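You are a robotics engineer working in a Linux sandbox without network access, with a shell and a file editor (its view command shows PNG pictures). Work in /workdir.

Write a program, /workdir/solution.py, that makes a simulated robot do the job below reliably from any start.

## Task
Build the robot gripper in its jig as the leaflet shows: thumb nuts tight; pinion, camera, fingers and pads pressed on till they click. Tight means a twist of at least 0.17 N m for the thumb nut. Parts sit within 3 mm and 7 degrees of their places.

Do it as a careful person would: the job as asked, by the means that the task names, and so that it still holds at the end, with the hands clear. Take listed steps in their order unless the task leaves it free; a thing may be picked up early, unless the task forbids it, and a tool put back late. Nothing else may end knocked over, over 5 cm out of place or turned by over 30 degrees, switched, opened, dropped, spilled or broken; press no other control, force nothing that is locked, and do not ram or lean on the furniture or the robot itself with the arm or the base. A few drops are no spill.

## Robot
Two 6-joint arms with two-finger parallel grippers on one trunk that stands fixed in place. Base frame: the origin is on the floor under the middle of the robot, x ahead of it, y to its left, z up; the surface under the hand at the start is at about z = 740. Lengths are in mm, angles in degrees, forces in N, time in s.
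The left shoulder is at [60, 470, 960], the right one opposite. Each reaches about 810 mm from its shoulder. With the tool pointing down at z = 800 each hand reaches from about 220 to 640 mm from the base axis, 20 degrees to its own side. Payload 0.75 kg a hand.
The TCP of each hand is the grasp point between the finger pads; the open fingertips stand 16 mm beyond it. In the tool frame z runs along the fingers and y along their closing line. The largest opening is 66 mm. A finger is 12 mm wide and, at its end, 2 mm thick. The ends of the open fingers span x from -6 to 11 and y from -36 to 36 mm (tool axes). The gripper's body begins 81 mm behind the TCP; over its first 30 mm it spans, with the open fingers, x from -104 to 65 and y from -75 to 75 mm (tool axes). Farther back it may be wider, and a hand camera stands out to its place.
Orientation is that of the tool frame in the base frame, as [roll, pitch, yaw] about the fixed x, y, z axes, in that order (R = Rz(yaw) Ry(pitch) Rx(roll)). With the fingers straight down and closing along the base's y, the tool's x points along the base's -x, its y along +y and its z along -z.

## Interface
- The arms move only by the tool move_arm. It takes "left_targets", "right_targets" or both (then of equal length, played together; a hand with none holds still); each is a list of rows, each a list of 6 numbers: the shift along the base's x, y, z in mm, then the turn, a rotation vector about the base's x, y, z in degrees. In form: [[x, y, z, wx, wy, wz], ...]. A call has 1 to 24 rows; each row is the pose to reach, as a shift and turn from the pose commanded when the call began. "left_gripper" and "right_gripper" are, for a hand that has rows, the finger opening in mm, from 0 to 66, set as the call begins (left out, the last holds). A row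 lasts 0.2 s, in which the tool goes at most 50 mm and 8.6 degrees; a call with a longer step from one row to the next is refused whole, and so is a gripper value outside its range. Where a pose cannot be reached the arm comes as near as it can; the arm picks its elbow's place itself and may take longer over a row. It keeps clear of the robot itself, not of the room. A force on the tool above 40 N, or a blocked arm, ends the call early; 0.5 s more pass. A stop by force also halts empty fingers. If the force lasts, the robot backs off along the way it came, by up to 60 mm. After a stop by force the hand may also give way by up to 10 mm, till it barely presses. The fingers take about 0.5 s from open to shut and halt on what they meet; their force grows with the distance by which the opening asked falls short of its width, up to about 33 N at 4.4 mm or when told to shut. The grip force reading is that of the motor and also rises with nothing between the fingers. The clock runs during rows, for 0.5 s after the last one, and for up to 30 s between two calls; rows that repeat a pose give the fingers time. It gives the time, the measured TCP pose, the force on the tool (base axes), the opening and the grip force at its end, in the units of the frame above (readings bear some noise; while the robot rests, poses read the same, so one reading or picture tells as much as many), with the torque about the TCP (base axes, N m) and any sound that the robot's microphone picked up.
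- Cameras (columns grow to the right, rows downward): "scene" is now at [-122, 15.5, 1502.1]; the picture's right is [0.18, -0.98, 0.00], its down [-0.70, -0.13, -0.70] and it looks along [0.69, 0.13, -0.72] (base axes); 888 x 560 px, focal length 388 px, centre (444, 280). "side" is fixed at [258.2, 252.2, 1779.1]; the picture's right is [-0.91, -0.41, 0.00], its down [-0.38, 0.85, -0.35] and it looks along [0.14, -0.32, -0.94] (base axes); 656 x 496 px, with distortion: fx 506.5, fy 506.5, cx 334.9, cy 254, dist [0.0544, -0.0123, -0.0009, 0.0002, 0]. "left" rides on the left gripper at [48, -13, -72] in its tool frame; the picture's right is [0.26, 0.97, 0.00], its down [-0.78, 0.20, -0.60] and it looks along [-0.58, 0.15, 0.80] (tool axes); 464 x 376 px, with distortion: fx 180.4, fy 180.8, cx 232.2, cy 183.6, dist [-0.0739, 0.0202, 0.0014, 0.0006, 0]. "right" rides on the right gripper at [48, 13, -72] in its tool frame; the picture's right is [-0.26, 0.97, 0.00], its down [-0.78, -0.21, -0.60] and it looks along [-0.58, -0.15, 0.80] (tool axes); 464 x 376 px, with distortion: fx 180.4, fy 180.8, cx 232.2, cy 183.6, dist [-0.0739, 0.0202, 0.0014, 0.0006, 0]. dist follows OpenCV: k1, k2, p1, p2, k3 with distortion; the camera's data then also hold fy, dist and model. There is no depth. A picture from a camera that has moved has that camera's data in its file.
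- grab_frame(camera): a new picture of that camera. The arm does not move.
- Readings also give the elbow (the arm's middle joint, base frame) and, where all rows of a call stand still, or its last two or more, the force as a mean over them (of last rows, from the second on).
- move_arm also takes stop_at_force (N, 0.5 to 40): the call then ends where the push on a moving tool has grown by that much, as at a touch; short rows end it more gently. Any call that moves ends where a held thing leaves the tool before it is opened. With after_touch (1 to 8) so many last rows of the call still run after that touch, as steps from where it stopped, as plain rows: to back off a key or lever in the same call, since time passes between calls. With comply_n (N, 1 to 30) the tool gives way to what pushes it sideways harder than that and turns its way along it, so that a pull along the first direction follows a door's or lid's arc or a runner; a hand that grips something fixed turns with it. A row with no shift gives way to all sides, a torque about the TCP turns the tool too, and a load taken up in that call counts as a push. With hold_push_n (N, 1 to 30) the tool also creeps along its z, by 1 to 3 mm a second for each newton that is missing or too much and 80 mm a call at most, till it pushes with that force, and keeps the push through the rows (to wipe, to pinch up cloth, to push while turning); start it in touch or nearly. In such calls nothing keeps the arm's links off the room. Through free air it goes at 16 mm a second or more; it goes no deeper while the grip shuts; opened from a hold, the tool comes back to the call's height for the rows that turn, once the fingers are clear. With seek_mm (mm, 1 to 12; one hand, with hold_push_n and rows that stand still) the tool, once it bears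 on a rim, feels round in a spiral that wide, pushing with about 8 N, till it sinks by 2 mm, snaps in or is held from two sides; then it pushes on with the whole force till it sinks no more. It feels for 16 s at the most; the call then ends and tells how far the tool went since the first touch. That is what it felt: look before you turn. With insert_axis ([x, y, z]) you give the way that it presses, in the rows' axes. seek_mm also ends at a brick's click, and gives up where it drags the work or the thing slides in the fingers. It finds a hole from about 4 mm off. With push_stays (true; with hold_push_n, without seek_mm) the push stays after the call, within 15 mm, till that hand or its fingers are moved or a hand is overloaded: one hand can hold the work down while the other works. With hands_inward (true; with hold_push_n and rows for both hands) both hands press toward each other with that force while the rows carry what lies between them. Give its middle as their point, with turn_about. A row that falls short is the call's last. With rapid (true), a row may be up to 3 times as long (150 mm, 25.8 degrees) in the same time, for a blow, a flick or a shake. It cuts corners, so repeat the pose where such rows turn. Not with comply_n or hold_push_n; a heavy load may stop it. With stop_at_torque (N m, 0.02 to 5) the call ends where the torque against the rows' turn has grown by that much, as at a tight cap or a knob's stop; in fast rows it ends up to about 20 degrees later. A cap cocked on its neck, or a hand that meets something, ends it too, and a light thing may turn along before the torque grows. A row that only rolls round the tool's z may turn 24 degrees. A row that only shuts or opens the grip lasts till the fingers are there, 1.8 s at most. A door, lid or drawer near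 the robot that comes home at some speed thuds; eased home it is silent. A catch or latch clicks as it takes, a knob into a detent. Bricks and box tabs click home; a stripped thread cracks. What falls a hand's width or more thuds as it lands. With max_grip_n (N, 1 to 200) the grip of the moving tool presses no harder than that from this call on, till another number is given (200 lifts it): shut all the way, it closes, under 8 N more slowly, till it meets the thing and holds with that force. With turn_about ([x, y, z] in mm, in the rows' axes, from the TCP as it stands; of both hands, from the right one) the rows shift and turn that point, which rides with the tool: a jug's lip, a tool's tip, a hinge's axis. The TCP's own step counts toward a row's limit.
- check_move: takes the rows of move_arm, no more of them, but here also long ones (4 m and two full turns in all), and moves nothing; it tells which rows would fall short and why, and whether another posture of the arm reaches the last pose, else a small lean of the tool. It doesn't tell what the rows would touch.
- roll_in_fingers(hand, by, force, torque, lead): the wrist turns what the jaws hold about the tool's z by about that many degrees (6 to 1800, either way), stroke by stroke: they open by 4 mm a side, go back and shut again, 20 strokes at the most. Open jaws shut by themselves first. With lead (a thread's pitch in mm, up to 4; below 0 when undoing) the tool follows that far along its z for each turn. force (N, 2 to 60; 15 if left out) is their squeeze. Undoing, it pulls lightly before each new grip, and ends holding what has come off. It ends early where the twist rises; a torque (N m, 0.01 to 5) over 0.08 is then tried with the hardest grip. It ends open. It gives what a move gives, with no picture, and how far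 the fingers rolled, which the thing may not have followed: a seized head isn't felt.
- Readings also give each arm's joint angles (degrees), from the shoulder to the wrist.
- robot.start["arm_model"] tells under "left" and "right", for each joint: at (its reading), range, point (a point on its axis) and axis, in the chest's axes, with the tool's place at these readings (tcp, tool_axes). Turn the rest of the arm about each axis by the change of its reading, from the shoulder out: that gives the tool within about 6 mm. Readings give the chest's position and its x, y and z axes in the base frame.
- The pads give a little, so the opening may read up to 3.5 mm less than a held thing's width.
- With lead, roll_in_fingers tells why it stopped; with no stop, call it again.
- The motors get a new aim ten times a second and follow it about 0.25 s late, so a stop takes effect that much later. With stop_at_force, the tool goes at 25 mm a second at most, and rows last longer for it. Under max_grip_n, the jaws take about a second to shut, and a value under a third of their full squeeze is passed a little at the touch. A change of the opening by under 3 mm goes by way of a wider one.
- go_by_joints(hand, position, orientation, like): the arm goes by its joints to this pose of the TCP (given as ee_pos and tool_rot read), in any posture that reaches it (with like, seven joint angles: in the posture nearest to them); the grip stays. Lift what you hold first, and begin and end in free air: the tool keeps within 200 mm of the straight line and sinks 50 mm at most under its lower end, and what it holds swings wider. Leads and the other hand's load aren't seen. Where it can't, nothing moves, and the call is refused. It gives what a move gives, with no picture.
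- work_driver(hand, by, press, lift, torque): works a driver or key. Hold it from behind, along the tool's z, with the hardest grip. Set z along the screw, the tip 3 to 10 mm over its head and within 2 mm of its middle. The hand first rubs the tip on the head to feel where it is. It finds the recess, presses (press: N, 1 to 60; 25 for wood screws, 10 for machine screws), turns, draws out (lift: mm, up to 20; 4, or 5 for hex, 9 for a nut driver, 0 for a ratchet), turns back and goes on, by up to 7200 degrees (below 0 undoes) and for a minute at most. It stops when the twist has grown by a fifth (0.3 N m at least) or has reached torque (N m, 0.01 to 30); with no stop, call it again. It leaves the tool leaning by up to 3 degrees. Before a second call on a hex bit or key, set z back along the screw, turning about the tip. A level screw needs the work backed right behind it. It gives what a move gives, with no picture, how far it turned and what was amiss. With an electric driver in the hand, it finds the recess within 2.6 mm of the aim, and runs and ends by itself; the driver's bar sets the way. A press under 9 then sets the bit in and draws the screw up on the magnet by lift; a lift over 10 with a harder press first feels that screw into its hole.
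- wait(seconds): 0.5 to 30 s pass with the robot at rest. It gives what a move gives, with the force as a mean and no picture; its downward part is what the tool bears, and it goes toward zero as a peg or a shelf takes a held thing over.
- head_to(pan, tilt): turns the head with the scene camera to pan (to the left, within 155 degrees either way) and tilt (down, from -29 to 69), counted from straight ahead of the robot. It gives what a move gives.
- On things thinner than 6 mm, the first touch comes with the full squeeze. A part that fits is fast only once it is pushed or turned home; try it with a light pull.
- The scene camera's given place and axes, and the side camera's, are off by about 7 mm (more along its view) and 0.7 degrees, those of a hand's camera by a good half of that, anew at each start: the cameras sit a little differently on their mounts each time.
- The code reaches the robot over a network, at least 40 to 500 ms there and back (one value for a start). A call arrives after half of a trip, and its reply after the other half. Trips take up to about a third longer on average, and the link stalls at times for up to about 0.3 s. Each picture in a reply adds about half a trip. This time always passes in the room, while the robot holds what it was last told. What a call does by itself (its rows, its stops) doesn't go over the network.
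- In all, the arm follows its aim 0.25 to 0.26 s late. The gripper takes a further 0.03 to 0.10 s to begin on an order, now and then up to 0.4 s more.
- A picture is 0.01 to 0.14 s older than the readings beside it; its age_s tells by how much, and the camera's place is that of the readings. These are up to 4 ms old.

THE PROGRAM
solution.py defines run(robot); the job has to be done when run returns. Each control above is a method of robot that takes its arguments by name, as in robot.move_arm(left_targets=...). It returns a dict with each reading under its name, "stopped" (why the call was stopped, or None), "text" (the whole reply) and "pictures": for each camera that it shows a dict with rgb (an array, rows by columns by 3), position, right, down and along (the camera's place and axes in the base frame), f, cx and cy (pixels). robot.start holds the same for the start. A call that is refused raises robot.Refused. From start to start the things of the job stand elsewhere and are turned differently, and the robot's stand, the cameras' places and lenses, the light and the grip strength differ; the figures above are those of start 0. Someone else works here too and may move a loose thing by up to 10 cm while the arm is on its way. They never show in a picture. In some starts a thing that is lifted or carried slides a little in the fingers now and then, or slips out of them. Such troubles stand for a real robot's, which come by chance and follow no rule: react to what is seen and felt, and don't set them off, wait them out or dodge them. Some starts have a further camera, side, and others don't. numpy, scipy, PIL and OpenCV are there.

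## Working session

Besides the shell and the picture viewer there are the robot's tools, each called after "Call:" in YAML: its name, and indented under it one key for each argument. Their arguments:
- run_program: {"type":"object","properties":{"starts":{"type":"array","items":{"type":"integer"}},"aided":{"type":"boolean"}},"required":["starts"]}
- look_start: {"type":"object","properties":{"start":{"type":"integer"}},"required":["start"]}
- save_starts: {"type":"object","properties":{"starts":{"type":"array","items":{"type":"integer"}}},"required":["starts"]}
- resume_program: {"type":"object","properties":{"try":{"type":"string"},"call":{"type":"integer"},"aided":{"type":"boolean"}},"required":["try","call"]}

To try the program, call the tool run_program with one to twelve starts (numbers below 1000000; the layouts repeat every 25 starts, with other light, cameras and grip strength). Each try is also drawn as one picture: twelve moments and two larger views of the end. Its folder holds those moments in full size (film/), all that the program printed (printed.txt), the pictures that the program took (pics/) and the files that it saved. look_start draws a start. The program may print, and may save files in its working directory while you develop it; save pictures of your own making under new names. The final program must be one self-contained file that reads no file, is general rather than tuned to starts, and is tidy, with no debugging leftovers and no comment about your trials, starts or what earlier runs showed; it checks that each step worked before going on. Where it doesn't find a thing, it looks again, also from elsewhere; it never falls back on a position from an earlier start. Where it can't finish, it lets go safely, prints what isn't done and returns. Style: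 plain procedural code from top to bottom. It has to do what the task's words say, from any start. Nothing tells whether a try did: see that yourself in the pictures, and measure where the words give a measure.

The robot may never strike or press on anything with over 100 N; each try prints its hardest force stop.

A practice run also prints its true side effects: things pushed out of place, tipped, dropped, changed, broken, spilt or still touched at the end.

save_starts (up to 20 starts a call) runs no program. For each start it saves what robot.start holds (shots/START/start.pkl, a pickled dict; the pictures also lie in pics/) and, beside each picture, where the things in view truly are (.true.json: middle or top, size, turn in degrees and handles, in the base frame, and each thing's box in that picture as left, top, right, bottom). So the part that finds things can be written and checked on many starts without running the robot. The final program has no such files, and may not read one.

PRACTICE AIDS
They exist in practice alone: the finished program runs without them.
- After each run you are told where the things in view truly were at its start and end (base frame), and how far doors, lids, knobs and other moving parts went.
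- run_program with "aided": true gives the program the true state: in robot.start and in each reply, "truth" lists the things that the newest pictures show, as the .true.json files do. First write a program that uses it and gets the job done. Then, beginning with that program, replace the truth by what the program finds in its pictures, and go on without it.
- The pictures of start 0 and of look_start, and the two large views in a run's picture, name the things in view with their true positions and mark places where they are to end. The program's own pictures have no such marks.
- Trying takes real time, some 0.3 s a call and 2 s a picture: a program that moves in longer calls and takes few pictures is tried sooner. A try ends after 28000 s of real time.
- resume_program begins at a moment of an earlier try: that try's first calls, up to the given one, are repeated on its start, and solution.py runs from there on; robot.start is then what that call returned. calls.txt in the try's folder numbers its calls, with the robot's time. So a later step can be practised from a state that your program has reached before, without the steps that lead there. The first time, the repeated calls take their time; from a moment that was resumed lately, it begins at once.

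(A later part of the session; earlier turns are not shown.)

Call:
run_program:
  starts: [67,70,54,65,52,68,59,64,55,51,73,75]
  aided: true

```text
start 67: the program ran to its end; ended at 3087 s after 1781 calls; force stops 0; side effects: none; picture: runs/033_start67/film.png
truly, at the start (base frame, mm): servo motor middle [434.0, 206.0, 767.0], turned -80.0 degrees; motor controller middle [394.0, 267.0, 760.0], turned -75.0 degrees; battery pack middle [349.0, 379.0, 760.0], turned -55.0 degrees; guide deck middle [512.0, 309.0, 751.0], turned -92.0 degrees; slotted cover middle [629.0, 332.0, 748.0], turned -91.0 degrees; orange rack bar middle [361.0, -73.0, 757.0], turned -53.0 degrees; steel roller middle [601.0, -162.0, 745.0], turned -91.0 degrees; cover spacer middle [569.0, -252.0, 746.0], turned -95.0 degrees; blue rack bar middle [388.0, -270.0, 757.0], turned -96.0 degrees; steel roller middle [471.0, -185.0, 745.0], turned -75.0 degrees; cover spacer middle [502.0, -236.0, 746.0], turned -82.0 degrees; brass pinion middle [447.0, 335.0, 745.0], turned -129.0 degrees; thumb nut middle [576.0, -117.0, 751.0], turned -94.0 degrees; thumb nut middle [553.0, -208.0, 751.0], turned -107.0 degrees; palm camera middle [634.0, -126.0, 749.0], turned -85.0 degrees; orange finger middle [561.0, -288.0, 770.0], turned -91.0 degrees
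truly, at the end (base frame, mm): servo motor middle [555.0, 45.0, 779.0], turned -90.0 degrees; motor controller middle [555.0, 1.0, 772.0], turned 90.0 degrees; battery pack middle [556.0, 86.0, 772.0], turned 90.0 degrees; guide deck middle [556.0, 35.0, 795.0], turned 90.0 degrees; slotted cover middle [555.0, 36.0, 816.0], turned -90.0 degrees; orange rack bar middle [561.0, 26.0, 813.0], turned -91.0 degrees; steel roller middle [532.0, 35.0, 801.0], turned -71.0 degrees; cover spacer middle [555.0, -36.0, 802.0], turned 0.0 degrees; blue rack bar middle [550.0, 44.0, 813.0], turned 90.0 degrees; steel roller middle [579.0, 35.0, 801.0], turned -54.0 degrees; cover spacer middle [556.0, 108.0, 802.0], turned -63.0 degrees; brass pinion middle [555.0, 35.0, 802.0], turned 152.0 degrees; thumb nut middle [556.0, 107.0, 827.0], turned -63.0 degrees; thumb nut middle [555.0, -37.0, 827.0], turned -152.0 degrees; palm camera middle [555.0, 36.0, 826.0], turned -47.0 degrees; orange finger middle [556.0, -2.0, 847.0], turned -90.0 degrees
The gripper is built.

start 70: the program ran to its end; ended at 3714 s after 2016 calls; force stops 0; side effects: none; picture: runs/033_start70/film.png
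truly, at the start (base frame, mm): servo motor middle [427.0, 183.0, 767.0], turned -104.0 degrees; motor controller middle [334.0, 190.0, 760.0], turned -62.0 degrees; battery pack middle [321.0, 252.0, 760.0], turned -84.0 degrees; guide deck middle [521.0, 300.0, 751.0], turned -99.0 degrees; slotted cover middle [627.0, 255.0, 748.0], turned -92.0 degrees; orange rack bar middle [459.0, -169.0, 757.0], turned -57.0 degrees; steel roller middle [397.0, -94.0, 745.0], turned -58.0 degrees; cover spacer middle [422.0, -275.0, 746.0], turned -59.0 degrees; blue rack bar middle [308.0, -175.0, 757.0], turned -112.0 degrees; steel roller middle [514.0, -182.0, 745.0], turned -88.0 degrees; cover spacer middle [635.0, -269.0, 746.0], turned -92.0 degrees; brass pinion middle [518.0, 440.0, 745.0], turned -124.0 degrees; thumb nut middle [467.0, -92.0, 751.0], turned -64.0 degrees; thumb nut middle [573.0, -211.0, 751.0], turned -111.0 degrees; palm camera middle [647.0, -39.0, 749.0], turned -76.0 degrees; orange finger middle [609.0, -146.0, 770.0], turned -58.0 degrees
truly, at the end (base frame, mm): servo motor middle [556.0, 45.0, 779.0], turned -90.0 degrees; motor controller middle [556.0, 1.0, 772.0], turned 90.0 degrees; battery pack middle [556.0, 85.0, 772.0], turned -90.0 degrees; guide deck middle [556.0, 36.0, 795.0], turned -90.0 degrees; slotted cover middle [556.0, 35.0, 816.0], turned -90.0 degrees; orange rack bar middle [560.0, 26.0, 813.0], turned -90.0 degrees; steel roller middle [580.0, 35.0, 801.0], turned -28.0 degrees; cover spacer middle [556.0, 107.0, 802.0], turned -10.0 degrees; blue rack bar middle [551.0, 45.0, 813.0], turned 89.0 degrees; steel roller middle [532.0, 36.0, 801.0], turned -126.0 degrees; cover spacer middle [555.0, -37.0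, 802.0], turned -47.0 degrees; brass pinion middle [556.0, 35.0, 802.0], turned 165.0 degrees; thumb nut middle [556.0, -36.0, 827.0], turned -23.0 degrees; thumb nut middle [556.0, 108.0, 827.0], turned -93.0 degrees; palm camera middle [556.0, 35.0, 826.0], turned -88.0 degrees; orange finger middle [555.0, -2.0, 847.0], turned -90.0 degrees
The gripper is built.

start 54: the program ran to its end; ended at 3415 s after 2013 calls; force stops 1, the hardest at 40 N; side effects: none; picture: runs/033_start54/film.png
truly, at the start (base frame, mm): servo motor middle [457.0, 126.0, 767.0], turned -106.0 degrees; motor controller middle [397.0, 169.0, 760.0], turned -116.0 degrees; battery pack middle [368.0, 274.0, 760.0], turned -82.0 degrees; guide deck middle [524.0, 155.0, 751.0], turned -90.0 degrees; slotted cover middle [669.0, 223.0, 748.0], turned -129.0 degrees; orange rack bar middle [433.0, -240.0, 757.0], turned -94.0 degrees; steel roller middle [559.0, -258.0, 745.0], turned -103.0 degrees; cover spacer middle [639.0, -367.0, 746.0], turned -85.0 degrees; blue rack bar middle [369.0, -382.0, 757.0], turned -105.0 degrees; steel roller middle [381.0, -216.0, 745.0], turned -89.0 degrees; cover spacer middle [422.0, -405.0, 746.0], turned -58.0 degrees; brass pinion middle [510.0, 281.0, 745.0], turned -123.0 degrees; thumb nut middle [658.0, -177.0, 751.0], turned -106.0 degrees; thumb nut middle [604.0, -290.0, 751.0], turned -125.0 degrees; palm camera middle [653.0, -223.0, 749.0], turned -95.0 degrees; orange finger middle [598.0, -352.0, 770.0], turned -127.0 degrees
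truly, at the end (base frame, mm): servo motor middle [556.0, -56.0, 779.0], turned -90.0 degrees; motor controller middle [556.0, -100.0, 772.0], turned 91.0 degrees; battery pack middle [555.0, -15.0, 772.0], turned 90.0 degrees; guide deck middle [556.0, -65.0, 795.0], turned -90.0 degrees; slotted cover middle [555.0, -65.0, 816.0], turned -90.0 degrees; orange rack bar middle [560.0, -74.0, 813.0], turned -89.0 degrees; steel roller middle [579.0, -65.0, 801.0], turned -114.0 degrees; cover spacer middle [555.0, -137.0, 802.0], turned -4.0 degrees; blue rack bar middle [551.0, -54.0, 813.0], turned 90.0 degrees; steel roller middle [532.0, -65.0, 801.0], turned -163.0 degrees; cover spacer middle [555.0, 7.0, 802.0], turned -137.0 degrees; brass pinion middle [556.0, -66.0, 802.0], turned -115.0 degrees; thumb nut middle [556.0, -137.0, 827.0], turned -136.0 degrees; thumb nut middle [555.0, 7.0, 827.0], turned -35.0 degrees; palm camera middle [555.0, -65.0, 826.0], turned -44.0 degrees; orange finger middle [556.0, -102.0, 847.0], turned -89.0 degrees
The gripper is built.

start 65: the program ran to its end; ended at 3271 s after 1935 calls; force stops 0; side effects: none; picture: runs/033_start65/film.png
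truly, at the start (base frame, mm): servo motor middle [340.0, 93.0, 767.0], turned -122.0 degrees; motor controller middle [404.0, 207.0, 760.0], turned -72.0 degrees; battery pack middle [337.0, 263.0, 760.0], turned -115.0 degrees; guide deck middle [537.0, 336.0, 751.0], turned -96.0 degrees; slotted cover middle [636.0, 259.0, 748.0], turned -89.0 degrees; orange rack bar middle [371.0, -132.0, 757.0], turned -58.0 degrees; steel roller middle [486.0, -164.0, 745.0], turned -101.0 degrees; cover spacer middle [615.0, -261.0, 746.0], turned -119.0 degrees; blue rack bar middle [405.0, -261.0, 757.0], turned -122.0 degrees; steel roller middle [573.0, -240.0, 745.0], turned -63.0 degrees; cover spacer middle [619.0, -210.0, 746.0], turned -124.0 degrees; brass pinion middle [370.0, 456.0, 745.0], turned -114.0 degrees; thumb nut middle [456.0, -59.0, 751.0], turned -82.0 degrees; thumb nut middle [573.0, -172.0, 751.0], turned -77.0 degrees; palm camera middle [649.0, -119.0, 749.0], turned -92.0 degrees; orange finger middle [620.0, -169.0, 770.0], turned -80.0 degrees
truly, at the end (base frame, mm): servo motor middle [555.0, 45.0, 779.0], turned -90.0 degrees; motor controller middle [555.0, 0.0, 772.0], turned 90.0 degrees; battery pack middle [555.0, 85.0, 772.0], turned 91.0 degrees; guide deck middle [555.0, 35.0, 795.0], turned 90.0 degrees; slotted cover middle [555.0, 35.0, 816.0], turned -90.0 degrees; orange rack bar middle [560.0, 24.0, 813.0], turned -90.0 degrees; steel roller middle [579.0, 35.0, 801.0], turned -93.0 degrees; cover spacer middle [555.0, -37.0, 802.0], turned -83.0 degrees; blue rack bar middle [551.0, 45.0, 813.0], turned 91.0 degrees; steel roller middle [532.0, 35.0, 801.0], turned -102.0 degrees; cover spacer middle [555.0, 107.0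, 802.0], turned -68.0 degrees; brass pinion middle [555.0, 35.0, 802.0], turned 137.0 degrees; thumb nut middle [554.0, 107.0, 827.0], turned -49.0 degrees; thumb nut middle [555.0, -37.0, 827.0], turned -39.0 degrees; palm camera middle [555.0, 35.0, 826.0], turned -51.0 degrees; orange finger middle [555.0, -5.0, 847.0], turned -89.0 degrees
The gripper is built.

start 52: the program ran to its end; ended at 2996 s after 1759 calls; force stops 0; side effects: none; picture: runs/033_start52/film.png
truly, at the start (base frame, mm): servo motor middle [414.0, 158.0, 767.0], turned -106.0 degrees; motor controller middle [397.0, 218.0, 760.0], turned -85.0 degrees; battery pack middle [346.0, 275.0, 760.0], turned -74.0 degrees; guide deck middle [522.0, 162.0, 751.0], turned -87.0 degrees; slotted cover middle [660.0, 248.0, 748.0], turned -108.0 degrees; orange rack bar middle [316.0, -204.0, 757.0], turned -62.0 degrees; steel roller middle [417.0, -122.0, 745.0], turned -59.0 degrees; cover spacer middle [634.0, -319.0, 746.0], turned -77.0 degrees; blue rack bar middle [453.0, -366.0, 757.0], turned -111.0 degrees; steel roller middle [453.0, -212.0, 745.0], turned -79.0 degrees; cover spacer middle [510.0, -418.0, 746.0], turned -115.0 degrees; brass pinion middle [561.0, 316.0, 745.0], turned -110.0 degrees; thumb nut middle [667.0, -127.0, 751.0], turned -58.0 degrees; thumb nut middle [557.0, -254.0, 751.0], turned -67.0 degrees; palm camera middle [619.0, -220.0, 749.0], turned -106.0 degrees; orange finger middle [579.0, -385.0, 770.0], turned -92.0 degrees
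truly, at the end (base frame, mm): servo motor middle [555.0, -55.0, 779.0], turned -90.0 degrees; motor controller middle [556.0, -99.0, 772.0], turned -90.0 degrees; battery pack middle [556.0, -15.0, 772.0], turned -90.0 degrees; guide deck middle [556.0, -64.0, 795.0], turned -90.0 degrees; slotted cover middle [555.0, -65.0, 816.0], turned -90.0 degrees; orange rack bar middle [560.0, -75.0, 813.0], turned -89.0 degrees; steel roller middle [579.0, -64.0, 801.0], turned -53.0 degrees; cover spacer middle [555.0, 7.0, 802.0], turned -95.0 degrees; blue rack bar middle [550.0, -54.0, 813.0], turned 90.0 degrees; steel roller middle [532.0, -65.0, 801.0], turned -159.0 degrees; cover spacer middle [555.0, -137.0, 802.0], turned -76.0 degrees; brass pinion middle [555.0, -65.0, 802.0], turned -141.0 degrees; thumb nut middle [555.0, -137.0, 827.0], turned -75.0 degrees; thumb nut middle [556.0, 7.0, 827.0], turned -95.0 degrees; palm camera middle [555.0, -65.0, 826.0], turned -67.0 degrees; orange finger middle [556.0, -103.0, 847.0], turned -89.0 degrees
The gripper is built.

start 68: the program ran to its end; ended at 2923 s after 1586 calls; force stops 0; side effects: none; picture: runs/033_start68/film.png
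truly, at the start (base frame, mm): servo motor middle [368.0, 113.0, 767.0], turned -110.0 degrees; motor controller middle [446.0, 231.0, 760.0], turned -76.0 degrees; battery pack middle [375.0, 296.0, 760.0], turned -90.0 degrees; guide deck middle [533.0, 305.0, 751.0], turned -88.0 degrees; slotted cover middle [642.0, 289.0, 748.0], turned -75.0 degrees; orange rack bar middle [317.0, -96.0, 757.0], turned -94.0 degrees; steel roller middle [395.0, -12.0, 745.0], turned -92.0 degrees; cover spacer middle [497.0, -129.0, 746.0], turned -82.0 degrees; blue rack bar middle [425.0, -288.0, 757.0], turned -85.0 degrees; steel roller middle [444.0, -214.0, 745.0], turned -113.0 degrees; cover spacer middle [486.0, -244.0, 746.0], turned -103.0 degrees; brass pinion middle [334.0, 359.0, 745.0], turned -53.0 degrees; thumb nut middle [594.0, -150.0, 751.0], turned -56.0 degrees; thumb nut middle [565.0, -224.0, 751.0], turned -85.0 degrees; palm camera middle [652.0, -166.0, 749.0], turned -95.0 degrees; orange finger middle [601.0, -268.0, 770.0], turned -61.0 degrees
truly, at the end (base frame, mm): servo motor middle [556.0, 45.0, 779.0], turned -90.0 degrees; motor controller middle [555.0, 0.0, 772.0], turned -90.0 degrees; battery pack middle [556.0, 85.0, 772.0], turned 90.0 degrees; guide deck middle [555.0, 35.0, 795.0], turned -90.0 degrees; slotted cover middle [555.0, 35.0, 816.0], turned -90.0 degrees; orange rack bar middle [561.0, 25.0, 813.0], turned -90.0 degrees; steel roller middle [579.0, 35.0, 801.0], turned -104.0 degrees; cover spacer middle [555.0, 107.0, 802.0], turned -71.0 degrees; blue rack bar middle [551.0, 45.0, 813.0], turned 89.0 degrees; steel roller middle [532.0, 35.0, 801.0], turned -167.0 degrees; cover spacer middle [555.0, -37.0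, 802.0], turned -134.0 degrees; brass pinion middle [556.0, 35.0, 802.0], turned -123.0 degrees; thumb nut middle [555.0, -37.0, 827.0], turned -18.0 degrees; thumb nut middle [556.0, 107.0, 827.0], turned 164.0 degrees; palm camera middle [555.0, 35.0, 826.0], turned -57.0 degrees; orange finger middle [556.0, -3.0, 847.0], turned -89.0 degrees
The gripper is built.

start 59: the program ran to its end; ended at 3484 s after 1828 calls; force stops 0; side effects: none; picture: runs/033_start59/film.png
truly, at the start (base frame, mm): servo motor middle [397.0, 20.0, 767.0], turned -56.0 degrees; motor controller middle [311.0, 168.0, 760.0], turned -127.0 degrees; battery pack middle [401.0, 260.0, 760.0], turned -127.0 degrees; guide deck middle [550.0, 204.0, 751.0], turned -89.0 degrees; slotted cover middle [645.0, 237.0, 748.0], turned -97.0 degrees; orange rack bar middle [341.0, -203.0, 757.0], turned -96.0 degrees; steel roller middle [449.0, -251.0, 745.0], turned -65.0 degrees; cover spacer middle [575.0, -383.0, 746.0], turned -102.0 degrees; blue rack bar middle [464.0, -324.0, 757.0], turned -89.0 degrees; steel roller middle [511.0, -302.0, 745.0], turned -106.0 degrees; cover spacer middle [512.0, -339.0, 746.0], turned -103.0 degrees; brass pinion middle [439.0, 216.0, 745.0], turned -97.0 degrees; thumb nut middle [662.0, -187.0, 751.0], turned -62.0 degrees; thumb nut middle [616.0, -283.0, 751.0], turned -122.0 degrees; palm camera middle [611.0, -211.0, 749.0], turned -71.0 degrees; orange finger middle [565.0, -345.0, 770.0], turned -78.0 degrees
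truly, at the end (base frame, mm): servo motor middle [556.0, -55.0, 779.0], turned -90.0 degrees; motor controller middle [556.0, -99.0, 772.0], turned -90.0 degrees; battery pack middle [556.0, -15.0, 772.0], turned -90.0 degrees; guide deck middle [555.0, -66.0, 795.0], turned -90.0 degrees; slotted cover middle [555.0, -66.0, 816.0], turned -90.0 degrees; orange rack bar middle [560.0, -75.0, 813.0], turned -90.0 degrees; steel roller middle [532.0, -66.0, 801.0], turned -158.0 degrees; cover spacer middle [555.0, -138.0, 802.0], turned 137.0 degrees; blue rack bar middle [550.0, -56.0, 813.0], turned 90.0 degrees; steel roller middle [579.0, -66.0, 801.0], turned -155.0 degrees; cover spacer middle [555.0, 6.0, 802.0], turned -146.0 degrees; brass pinion middle [556.0, -65.0, 802.0], turned -118.0 degrees; thumb nut middle [555.0, -137.0, 827.0], turned -90.0 degrees; thumb nut middle [556.0, 7.0, 827.0], turned -30.0 degrees; palm camera middle [555.0, -66.0, 826.0], turned -51.0 degrees; orange finger middle [555.0, -103.0, 847.0], turned -89.0 degrees
The gripper is built.

start 64: the program ran to its end; ended at 3027 s after 1651 calls; force stops 0; side effects: none; picture: runs/033_start64/film.png
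truly, at the start (base frame, mm): servo motor middle [378.0, 212.0, 767.0], turned -124.0 degrees; motor controller middle [319.0, 264.0, 760.0], turned -91.0 degrees; battery pack middle [551.0, 432.0, 760.0], turned -61.0 degrees; guide deck middle [537.0, 273.0, 751.0], turned -97.0 degrees; slotted cover middle [668.0, 294.0, 748.0], turned -72.0 degrees; orange rack bar middle [349.0, -69.0, 757.0], turned -67.0 degrees; steel roller middle [402.0, -85.0, 745.0], turned -88.0 degrees; cover spacer middle [617.0, -235.0, 746.0], turned -58.0 degrees; blue rack bar middle [473.0, -164.0, 757.0], turned -100.0 degrees; steel roller middle [402.0, -121.0, 745.0], turned -80.0 degrees; cover spacer middle [415.0, -271.0, 746.0], turned -62.0 degrees; brass pinion middle [453.0, 447.0, 745.0], turned -106.0 degrees; thumb nut middle [568.0, -150.0, 751.0], turned -78.0 degrees; thumb nut middle [615.0, -134.0, 751.0], turned -67.0 degrees; palm camera middle [668.0, -125.0, 749.0], turned -94.0 degrees; orange finger middle [570.0, -220.0, 770.0], turned -71.0 degrees
truly, at the end (base frame, mm): servo motor middle [554.0, 44.0, 779.0], turned -90.0 degrees; motor controller middle [554.0, 0.0, 772.0], turned 90.0 degrees; battery pack middle [555.0, 84.0, 772.0], turned 89.0 degrees; guide deck middle [554.0, 34.0, 795.0], turned -90.0 degrees; slotted cover middle [554.0, 34.0, 816.0], turned -90.0 degrees; orange rack bar middle [559.0, 24.0, 813.0], turned -90.0 degrees; steel roller middle [530.0, 35.0, 801.0], turned -10.0 degrees; cover spacer middle [554.0, -38.0, 802.0], turned -95.0 degrees; blue rack bar middle [549.0, 44.0, 813.0], turned 89.0 degrees; steel roller middle [577.0, 34.0, 801.0], turned -30.0 degrees; cover spacer middle [555.0, 106.0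, 802.0], turned -51.0 degrees; brass pinion middle [554.0, 34.0, 802.0], turned 167.0 degrees; thumb nut middle [554.0, 106.0, 827.0], turned 166.0 degrees; thumb nut middle [554.0, -38.0, 827.0], turned -37.0 degrees; palm camera middle [554.0, 34.0, 826.0], turned -43.0 degrees; orange finger middle [554.0, -4.0, 847.0], turned -90.0 degrees
The gripper is built.

start 55: the program ran to its end; ended at 3588 s after 1718 calls; force stops 0; side effects: none; picture: runs/033_start55/film.png
truly, at the start (base frame, mm): servo motor middle [403.0, 216.0, 767.0], turned -92.0 degrees; motor controller middle [346.0, 225.0, 760.0], turned -86.0 degrees; battery pack middle [357.0, 379.0, 760.0], turned -54.0 degrees; guide deck middle [532.0, 265.0, 751.0], turned -79.0 degrees; slotted cover middle [658.0, 312.0, 748.0], turned -92.0 degrees; orange rack bar middle [399.0, -111.0, 757.0], turned -91.0 degrees; steel roller middle [480.0, -156.0, 745.0], turned -87.0 degrees; cover spacer middle [470.0, -187.0, 746.0], turned -103.0 degrees; blue rack bar middle [335.0, -148.0, 757.0], turned -100.0 degrees; steel roller middle [528.0, -157.0, 745.0], turned -98.0 degrees; cover spacer middle [544.0, -311.0, 746.0], turned -95.0 degrees; brass pinion middle [563.0, 426.0, 745.0], turned -59.0 degrees; thumb nut middle [467.0, -62.0, 751.0], turned -93.0 degrees; thumb nut middle [609.0, -121.0, 751.0], turned -93.0 degrees; palm camera middle [658.0, -142.0, 749.0], turned -113.0 degrees; orange finger middle [571.0, -200.0, 770.0], turned -95.0 degrees
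truly, at the end (base frame, mm): battery pack middle [555.0, 85.0, 772.0], turned 90.0 degrees; guide deck middle [555.0, 35.0, 795.0], turned -90.0 degrees; slotted cover middle [555.0, 34.0, 816.0], turned -90.0 degrees; orange rack bar middle [560.0, 24.0, 813.0], turned -89.0 degrees; steel roller middle [532.0, 36.0, 801.0], turned 21.0 degrees; cover spacer middle [556.0, 107.0, 802.0], turned -110.0 degrees; blue rack bar middle [550.0, 45.0, 813.0], turned 90.0 degrees; steel roller middle [579.0, 35.0, 801.0], turned 8.0 degrees; cover spacer middle [555.0, -38.0, 802.0], turned -115.0 degrees; brass pinion middle [556.0, 35.0, 802.0], turned -132.0 degrees; thumb nut middle [555.0, 107.0, 827.0], turned -56.0 degrees; thumb nut middle [555.0, -37.0, 827.0], turned -53.0 degrees; palm camera middle [555.0, 34.0, 826.0], turned -70.0 degrees; orange finger middle [555.0, -4.0, 847.0], turned -88.0 degrees; blue finger middle [555.0, 73.0, 847.0], turned 90.0 degrees; orange finger pad middle [555.0, 1.0, 870.0], turned -88.0 degrees
The gripper is built.

start 51: the program ran to its end; ended at 3462 s after 1689 calls; force stops 0; side effects: none; picture: runs/033_start51/film.png
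truly, at the start (base frame, mm): servo motor middle [459.0, 154.0, 767.0], turned -80.0 degrees; motor controller middle [384.0, 152.0, 760.0], turned -71.0 degrees; battery pack middle [309.0, 188.0, 760.0], turned -101.0 degrees; guide deck middle [527.0, 198.0, 751.0], turned -93.0 degrees; slotted cover middle [653.0, 160.0, 748.0], turned -69.0 degrees; orange rack bar middle [316.0, -152.0, 757.0], turned -106.0 degrees; steel roller middle [404.0, -128.0, 745.0], turned -89.0 degrees; cover spacer middle [477.0, -328.0, 746.0], turned -84.0 degrees; blue rack bar middle [324.0, -309.0, 757.0], turned -101.0 degrees; steel roller middle [422.0, -299.0, 745.0], turned -93.0 degrees; cover spacer middle [498.0, -275.0, 746.0], turned -98.0 degrees; brass pinion middle [563.0, 360.0, 745.0], turned -77.0 degrees; thumb nut middle [683.0, -184.0, 751.0], turned -116.0 degrees; thumb nut middle [712.0, -237.0, 751.0], turned -86.0 degrees; palm camera middle [557.0, -267.0, 749.0], turned -96.0 degrees; orange finger middle [600.0, -257.0, 770.0], turned -102.0 degrees
truly, at the end (base frame, mm): servo motor middle [556.0, -55.0, 779.0], turned -90.0 degrees; motor controller middle [555.0, -99.0, 772.0], turned -90.0 degrees; battery pack middle [555.0, -16.0, 772.0], turned -90.0 degrees; guide deck middle [556.0, -66.0, 795.0], turned -90.0 degrees; slotted cover middle [555.0, -65.0, 816.0], turned -90.0 degrees; orange rack bar middle [561.0, -76.0, 813.0], turned -90.0 degrees; steel roller middle [579.0, -66.0, 801.0], turned -88.0 degrees; cover spacer middle [556.0, 7.0, 802.0], turned -129.0 degrees; blue rack bar middle [551.0, -54.0, 813.0], turned 90.0 degrees; cover spacer middle [555.0, -137.0, 802.0], turned -59.0 degrees; brass pinion middle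 [556.0, -65.0, 802.0], turned -98.0 degrees; thumb nut middle [556.0, 7.0, 827.0], turned -104.0 degrees; thumb nut middle [555.0, -137.0, 827.0], turned -56.0 degrees; palm camera middle [555.0, -65.0, 826.0], turned -25.0 degrees; orange finger middle [556.0, -104.0, 847.0], turned -90.0 degrees; blue finger middle [556.0, -26.0, 847.0], turned 91.0 degrees
The gripper is built.

start 73: the program ran to its end; ended at 3226 s after 1770 calls; force stops 0; side effects: none; picture: runs/033_start73/film.png
truly, at the start (base frame, mm): servo motor middle [389.0, 113.0, 767.0], turned -94.0 degrees; motor controller middle [335.0, 206.0, 760.0], turned -105.0 degrees; battery pack middle [440.0, 386.0, 760.0], turned -116.0 degrees; guide deck middle [555.0, 333.0, 751.0], turned -78.0 degrees; slotted cover middle [697.0, 338.0, 748.0], turned -99.0 degrees; orange rack bar middle [346.0, -70.0, 757.0], turned -120.0 degrees; steel roller middle [458.0, -46.0, 745.0], turned -62.0 degrees; cover spacer middle [505.0, -181.0, 746.0], turned -107.0 degrees; blue rack bar middle [340.0, -262.0, 757.0], turned -86.0 degrees; steel roller middle [442.0, -195.0, 745.0], turned -105.0 degrees; cover spacer middle [486.0, -295.0, 746.0], turned -69.0 degrees; brass pinion middle [361.0, 463.0, 745.0], turned -109.0 degrees; thumb nut middle [468.0, -98.0, 751.0], turned -68.0 degrees; thumb nut middle [577.0, -130.0, 751.0], turned -76.0 degrees; palm camera middle [659.0, -159.0, 749.0], turned -79.0 degrees; orange finger middle [600.0, -173.0, 770.0], turned -85.0 degrees
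truly, at the end (base frame, mm): servo motor middle [555.0, 45.0, 779.0], turned -90.0 degrees; motor controller middle [555.0, 2.0, 772.0], turned 90.0 degrees; battery pack middle [555.0, 86.0, 772.0], turned 90.0 degrees; guide deck middle [555.0, 35.0, 795.0], turned -90.0 degrees; slotted cover middle [555.0, 35.0, 816.0], turned -90.0 degrees; orange rack bar middle [561.0, 26.0, 813.0], turned -90.0 degrees; steel roller middle [532.0, 35.0, 801.0], turned 10.0 degrees; cover spacer middle [555.0, 107.0, 802.0], turned -110.0 degrees; blue rack bar middle [550.0, 46.0, 813.0], turned 91.0 degrees; steel roller middle [579.0, 35.0, 801.0], turned -46.0 degrees; cover spacer middle [555.0, -37.0, 802.0], turned 80.0 degrees; brass pinion middle [555.0, 35.0, 802.0], turned 153.0 degrees; thumb nut middle [555.0, -36.0, 827.0], turned -28.0 degrees; thumb nut middle [555.0, 108.0, 827.0], turned -62.0 degrees; palm camera middle [555.0, 35.0, 826.0], turned -39.0 degrees; orange finger middle [556.0, -2.0, 847.0], turned -90.0 degrees
The gripper is built.

start 75: the program ran to its end; ended at 3443 s after 1862 calls; force stops 0; side effects: none; picture: runs/033_start75/film.png
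truly, at the start (base frame, mm): servo motor middle [377.0, 68.0, 767.0], turned -83.0 degrees; motor controller middle [520.0, 135.0, 760.0], turned -89.0 degrees; battery pack middle [360.0, 146.0, 760.0], turned -128.0 degrees; guide deck middle [544.0, 254.0, 751.0], turned -102.0 degrees; slotted cover middle [648.0, 208.0, 748.0], turned -83.0 degrees; orange rack bar middle [442.0, -244.0, 757.0], turned -125.0 degrees; steel roller middle [619.0, -246.0, 745.0], turned -91.0 degrees; cover spacer middle [559.0, -368.0, 746.0], turned -110.0 degrees; blue rack bar middle [362.0, -370.0, 757.0], turned -91.0 degrees; steel roller middle [448.0, -162.0, 745.0], turned -55.0 degrees; cover spacer middle [532.0, -406.0, 746.0], turned -93.0 degrees; brass pinion middle [473.0, 346.0, 745.0], turned -97.0 degrees; thumb nut middle [687.0, -183.0, 751.0], turned -85.0 degrees; thumb nut middle [556.0, -302.0, 751.0], turned -81.0 degrees; palm camera middle [685.0, -251.0, 749.0], turned -121.0 degrees; orange finger middle [577.0, -246.0, 770.0], turned -80.0 degrees
truly, at the end (base frame, mm): servo motor middle [556.0, -54.0, 779.0], turned -90.0 degrees; motor controller middle [555.0, -99.0, 772.0], turned 90.0 degrees; battery pack middle [556.0, -15.0, 772.0], turned 90.0 degrees; guide deck middle [556.0, -65.0, 795.0], turned -90.0 degrees; slotted cover middle [555.0, -65.0, 816.0], turned -90.0 degrees; orange rack bar middle [561.0, -75.0, 813.0], turned -91.0 degrees; steel roller middle [533.0, -65.0, 801.0], turned -112.0 degrees; cover spacer middle [555.0, -137.0, 802.0], turned -81.0 degrees; blue rack bar middle [551.0, -54.0, 813.0], turned 90.0 degrees; steel roller middle [579.0, -65.0, 801.0], turned -29.0 degrees; cover spacer middle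 [556.0, 7.0, 802.0], turned -139.0 degrees; brass pinion middle [556.0, -64.0, 802.0], turned -174.0 degrees; thumb nut middle [555.0, -136.0, 827.0], turned -71.0 degrees; thumb nut middle [556.0, 8.0, 827.0], turned -92.0 degrees; palm camera middle [555.0, -65.0, 826.0], turned -72.0 degrees; orange finger middle [556.0, -102.0, 847.0], turned -91.0 degrees
The gripper is built.
```

```bash
cd /workdir && cat dev/build.py && grep -E "TROUBLE|stopped" runs/033_start*/log.txt | head -40; wc -l dev/src/*
```

```text
import glob,re,ast
s='\n\n\n'.join(open(f).read().strip('\n') for f in sorted(glob.glob('/workdir/dev/src/*.py')))+'\n'
s=re.sub(r'^ *log(\.step)?\(.*\n','',s,flags=re.M)
s=re.sub(r'^def radial\(.*?(?=^\S)','',s,flags=re.M|re.S)
t=ast.parse(s);open('/workdir/dev/final.py','w').write(s)
names=[n.name for n in t.body if isinstance(n,ast.FunctionDef)]+[n.targets[0].id for n in t.body if isinstance(n,ast.Assign)]
print(len(s.split('\n')),'lines; unused:',[n for n in names if len(re.findall(r'\b'+n+r'\b',s))<2],'long:',sum(len(l)>130 for l in s.split('\n')))
import builtins,symtable
top=symtable.symtable(s,'s','exec');G={x.get_name() for x in top.get_symbols() if x.is_assigned() or x.is_imported()}|set(dir(builtins))
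def walk(tb):
    for x in tb.get_symbols():
        if x.is_global() and x.get_name() not in G:print('UNDEFINED',tb.get_name(),x.get_name())
        if tb.get_type()=='function' and x.is_local() and not x.is_referenced() and x.get_name() not in('_','.0') and not any(x.get_name() in c.get_identifiers() for c in tb.get_children()):print('unused local',tb.get_name(),x.get_name())
    for c in tb.get_children():walk(c)
walk(top)
runs/033_start52/log.txt:[1387] SOUND stopped in row 5 (left hand): the held thing left the tool; the commanded pose is now the measured one
runs/033_start52/log.txt:[1390] TROUBLE the cover slipped out
runs/033_start52/log.txt:[1458] SOUND stopped in row 5 (right hand): the held thing left the tool; the commanded pose is now the measured one
runs/033_start52/log.txt:[1461] TROUBLE the cover slipped out
runs/033_start54/log.txt:[939] SOUND stopped in row 4 (right hand): the force on the tool passed its limit at 40 N (the readings are from after the stop); the commanded pose is now the measured one
runs/033_start54/log.txt:[943] SOUND stopped in row 6 (right hand): the held thing left the tool; the commanded pose is now the measured one
runs/033_start54/log.txt:[945] TROUBLE the spacer slipped out
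runs/033_start54/log.txt:[1166] TROUBLE the roller does not sit well in the hand
runs/033_start54/log.txt:[1540] TROUBLE the roller is nowhere to be seen
runs/033_start54/log.txt:[1845] SOUND stopped in row 5 (right hand): the held thing left the tool; the commanded pose is now the measured one
runs/033_start54/log.txt:[1848] TROUBLE the cover slipped out
runs/033_start55/log.txt:[1459] TROUBLE the roller did not find its place
runs/033_start59/log.txt:[1490] TROUBLE the roller did not find its place
runs/033_start64/log.txt:[1487] SOUND stopped in row 9 (right hand): the held thing left the tool; the commanded pose is now the measured one
runs/033_start64/log.txt:[1490] TROUBLE the thumb nut slipped out
runs/033_start65/log.txt:[1698] TROUBLE the palm camera did not find its place
runs/033_start67/log.txt:[1158] TROUBLE the roller did not find its place
runs/033_start67/log.txt:[1594] TROUBLE the thumb nut slipped out
runs/033_start67/log.txt:[1594] SOUND stopped in row 2 (right hand): the held thing left the tool; the commanded pose is now the measured one
runs/033_start67/log.txt:[1696] SOUND stopped in row 11 (right hand): the held thing left the tool; the commanded pose is now the measured one
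runs/033_start67/log.txt:[1699] TROUBLE the thumb nut slipped out
runs/033_start70/log.txt:[183] SOUND stopped in row 6 (left hand): the held thing left the tool; the commanded pose is now the measured one
runs/033_start70/log.txt:[186] TROUBLE the battery slipped out
runs/033_start70/log.txt:[1939] TROUBLE no grip brings the palm camera to its place
runs/033_start75/log.txt:[1434] TROUBLE the roller did not find its place
runs/033_start75/log.txt:[1613] TROUBLE the roller is not where it was
runs/033_start75/log.txt:[1835] SOUND stopped in row 5 (left hand): the held thing left the tool; the commanded pose is now the measured one
runs/033_start75/log.txt:[1838] TROUBLE the cover slipped out
   220 dev/src/a_geom.py
   147 dev/src/b_shapes.py
   174 dev/src/c_vision.py
   194 dev/src/d_world.py
   213 dev/src/e_arms.py
    99 dev/src/f_look.py
   189 dev/src/g_find.py
   365 dev/src/h_plan.py
   510 dev/src/i_work.py
   202 dev/src/j_main.py
  2313 total
```

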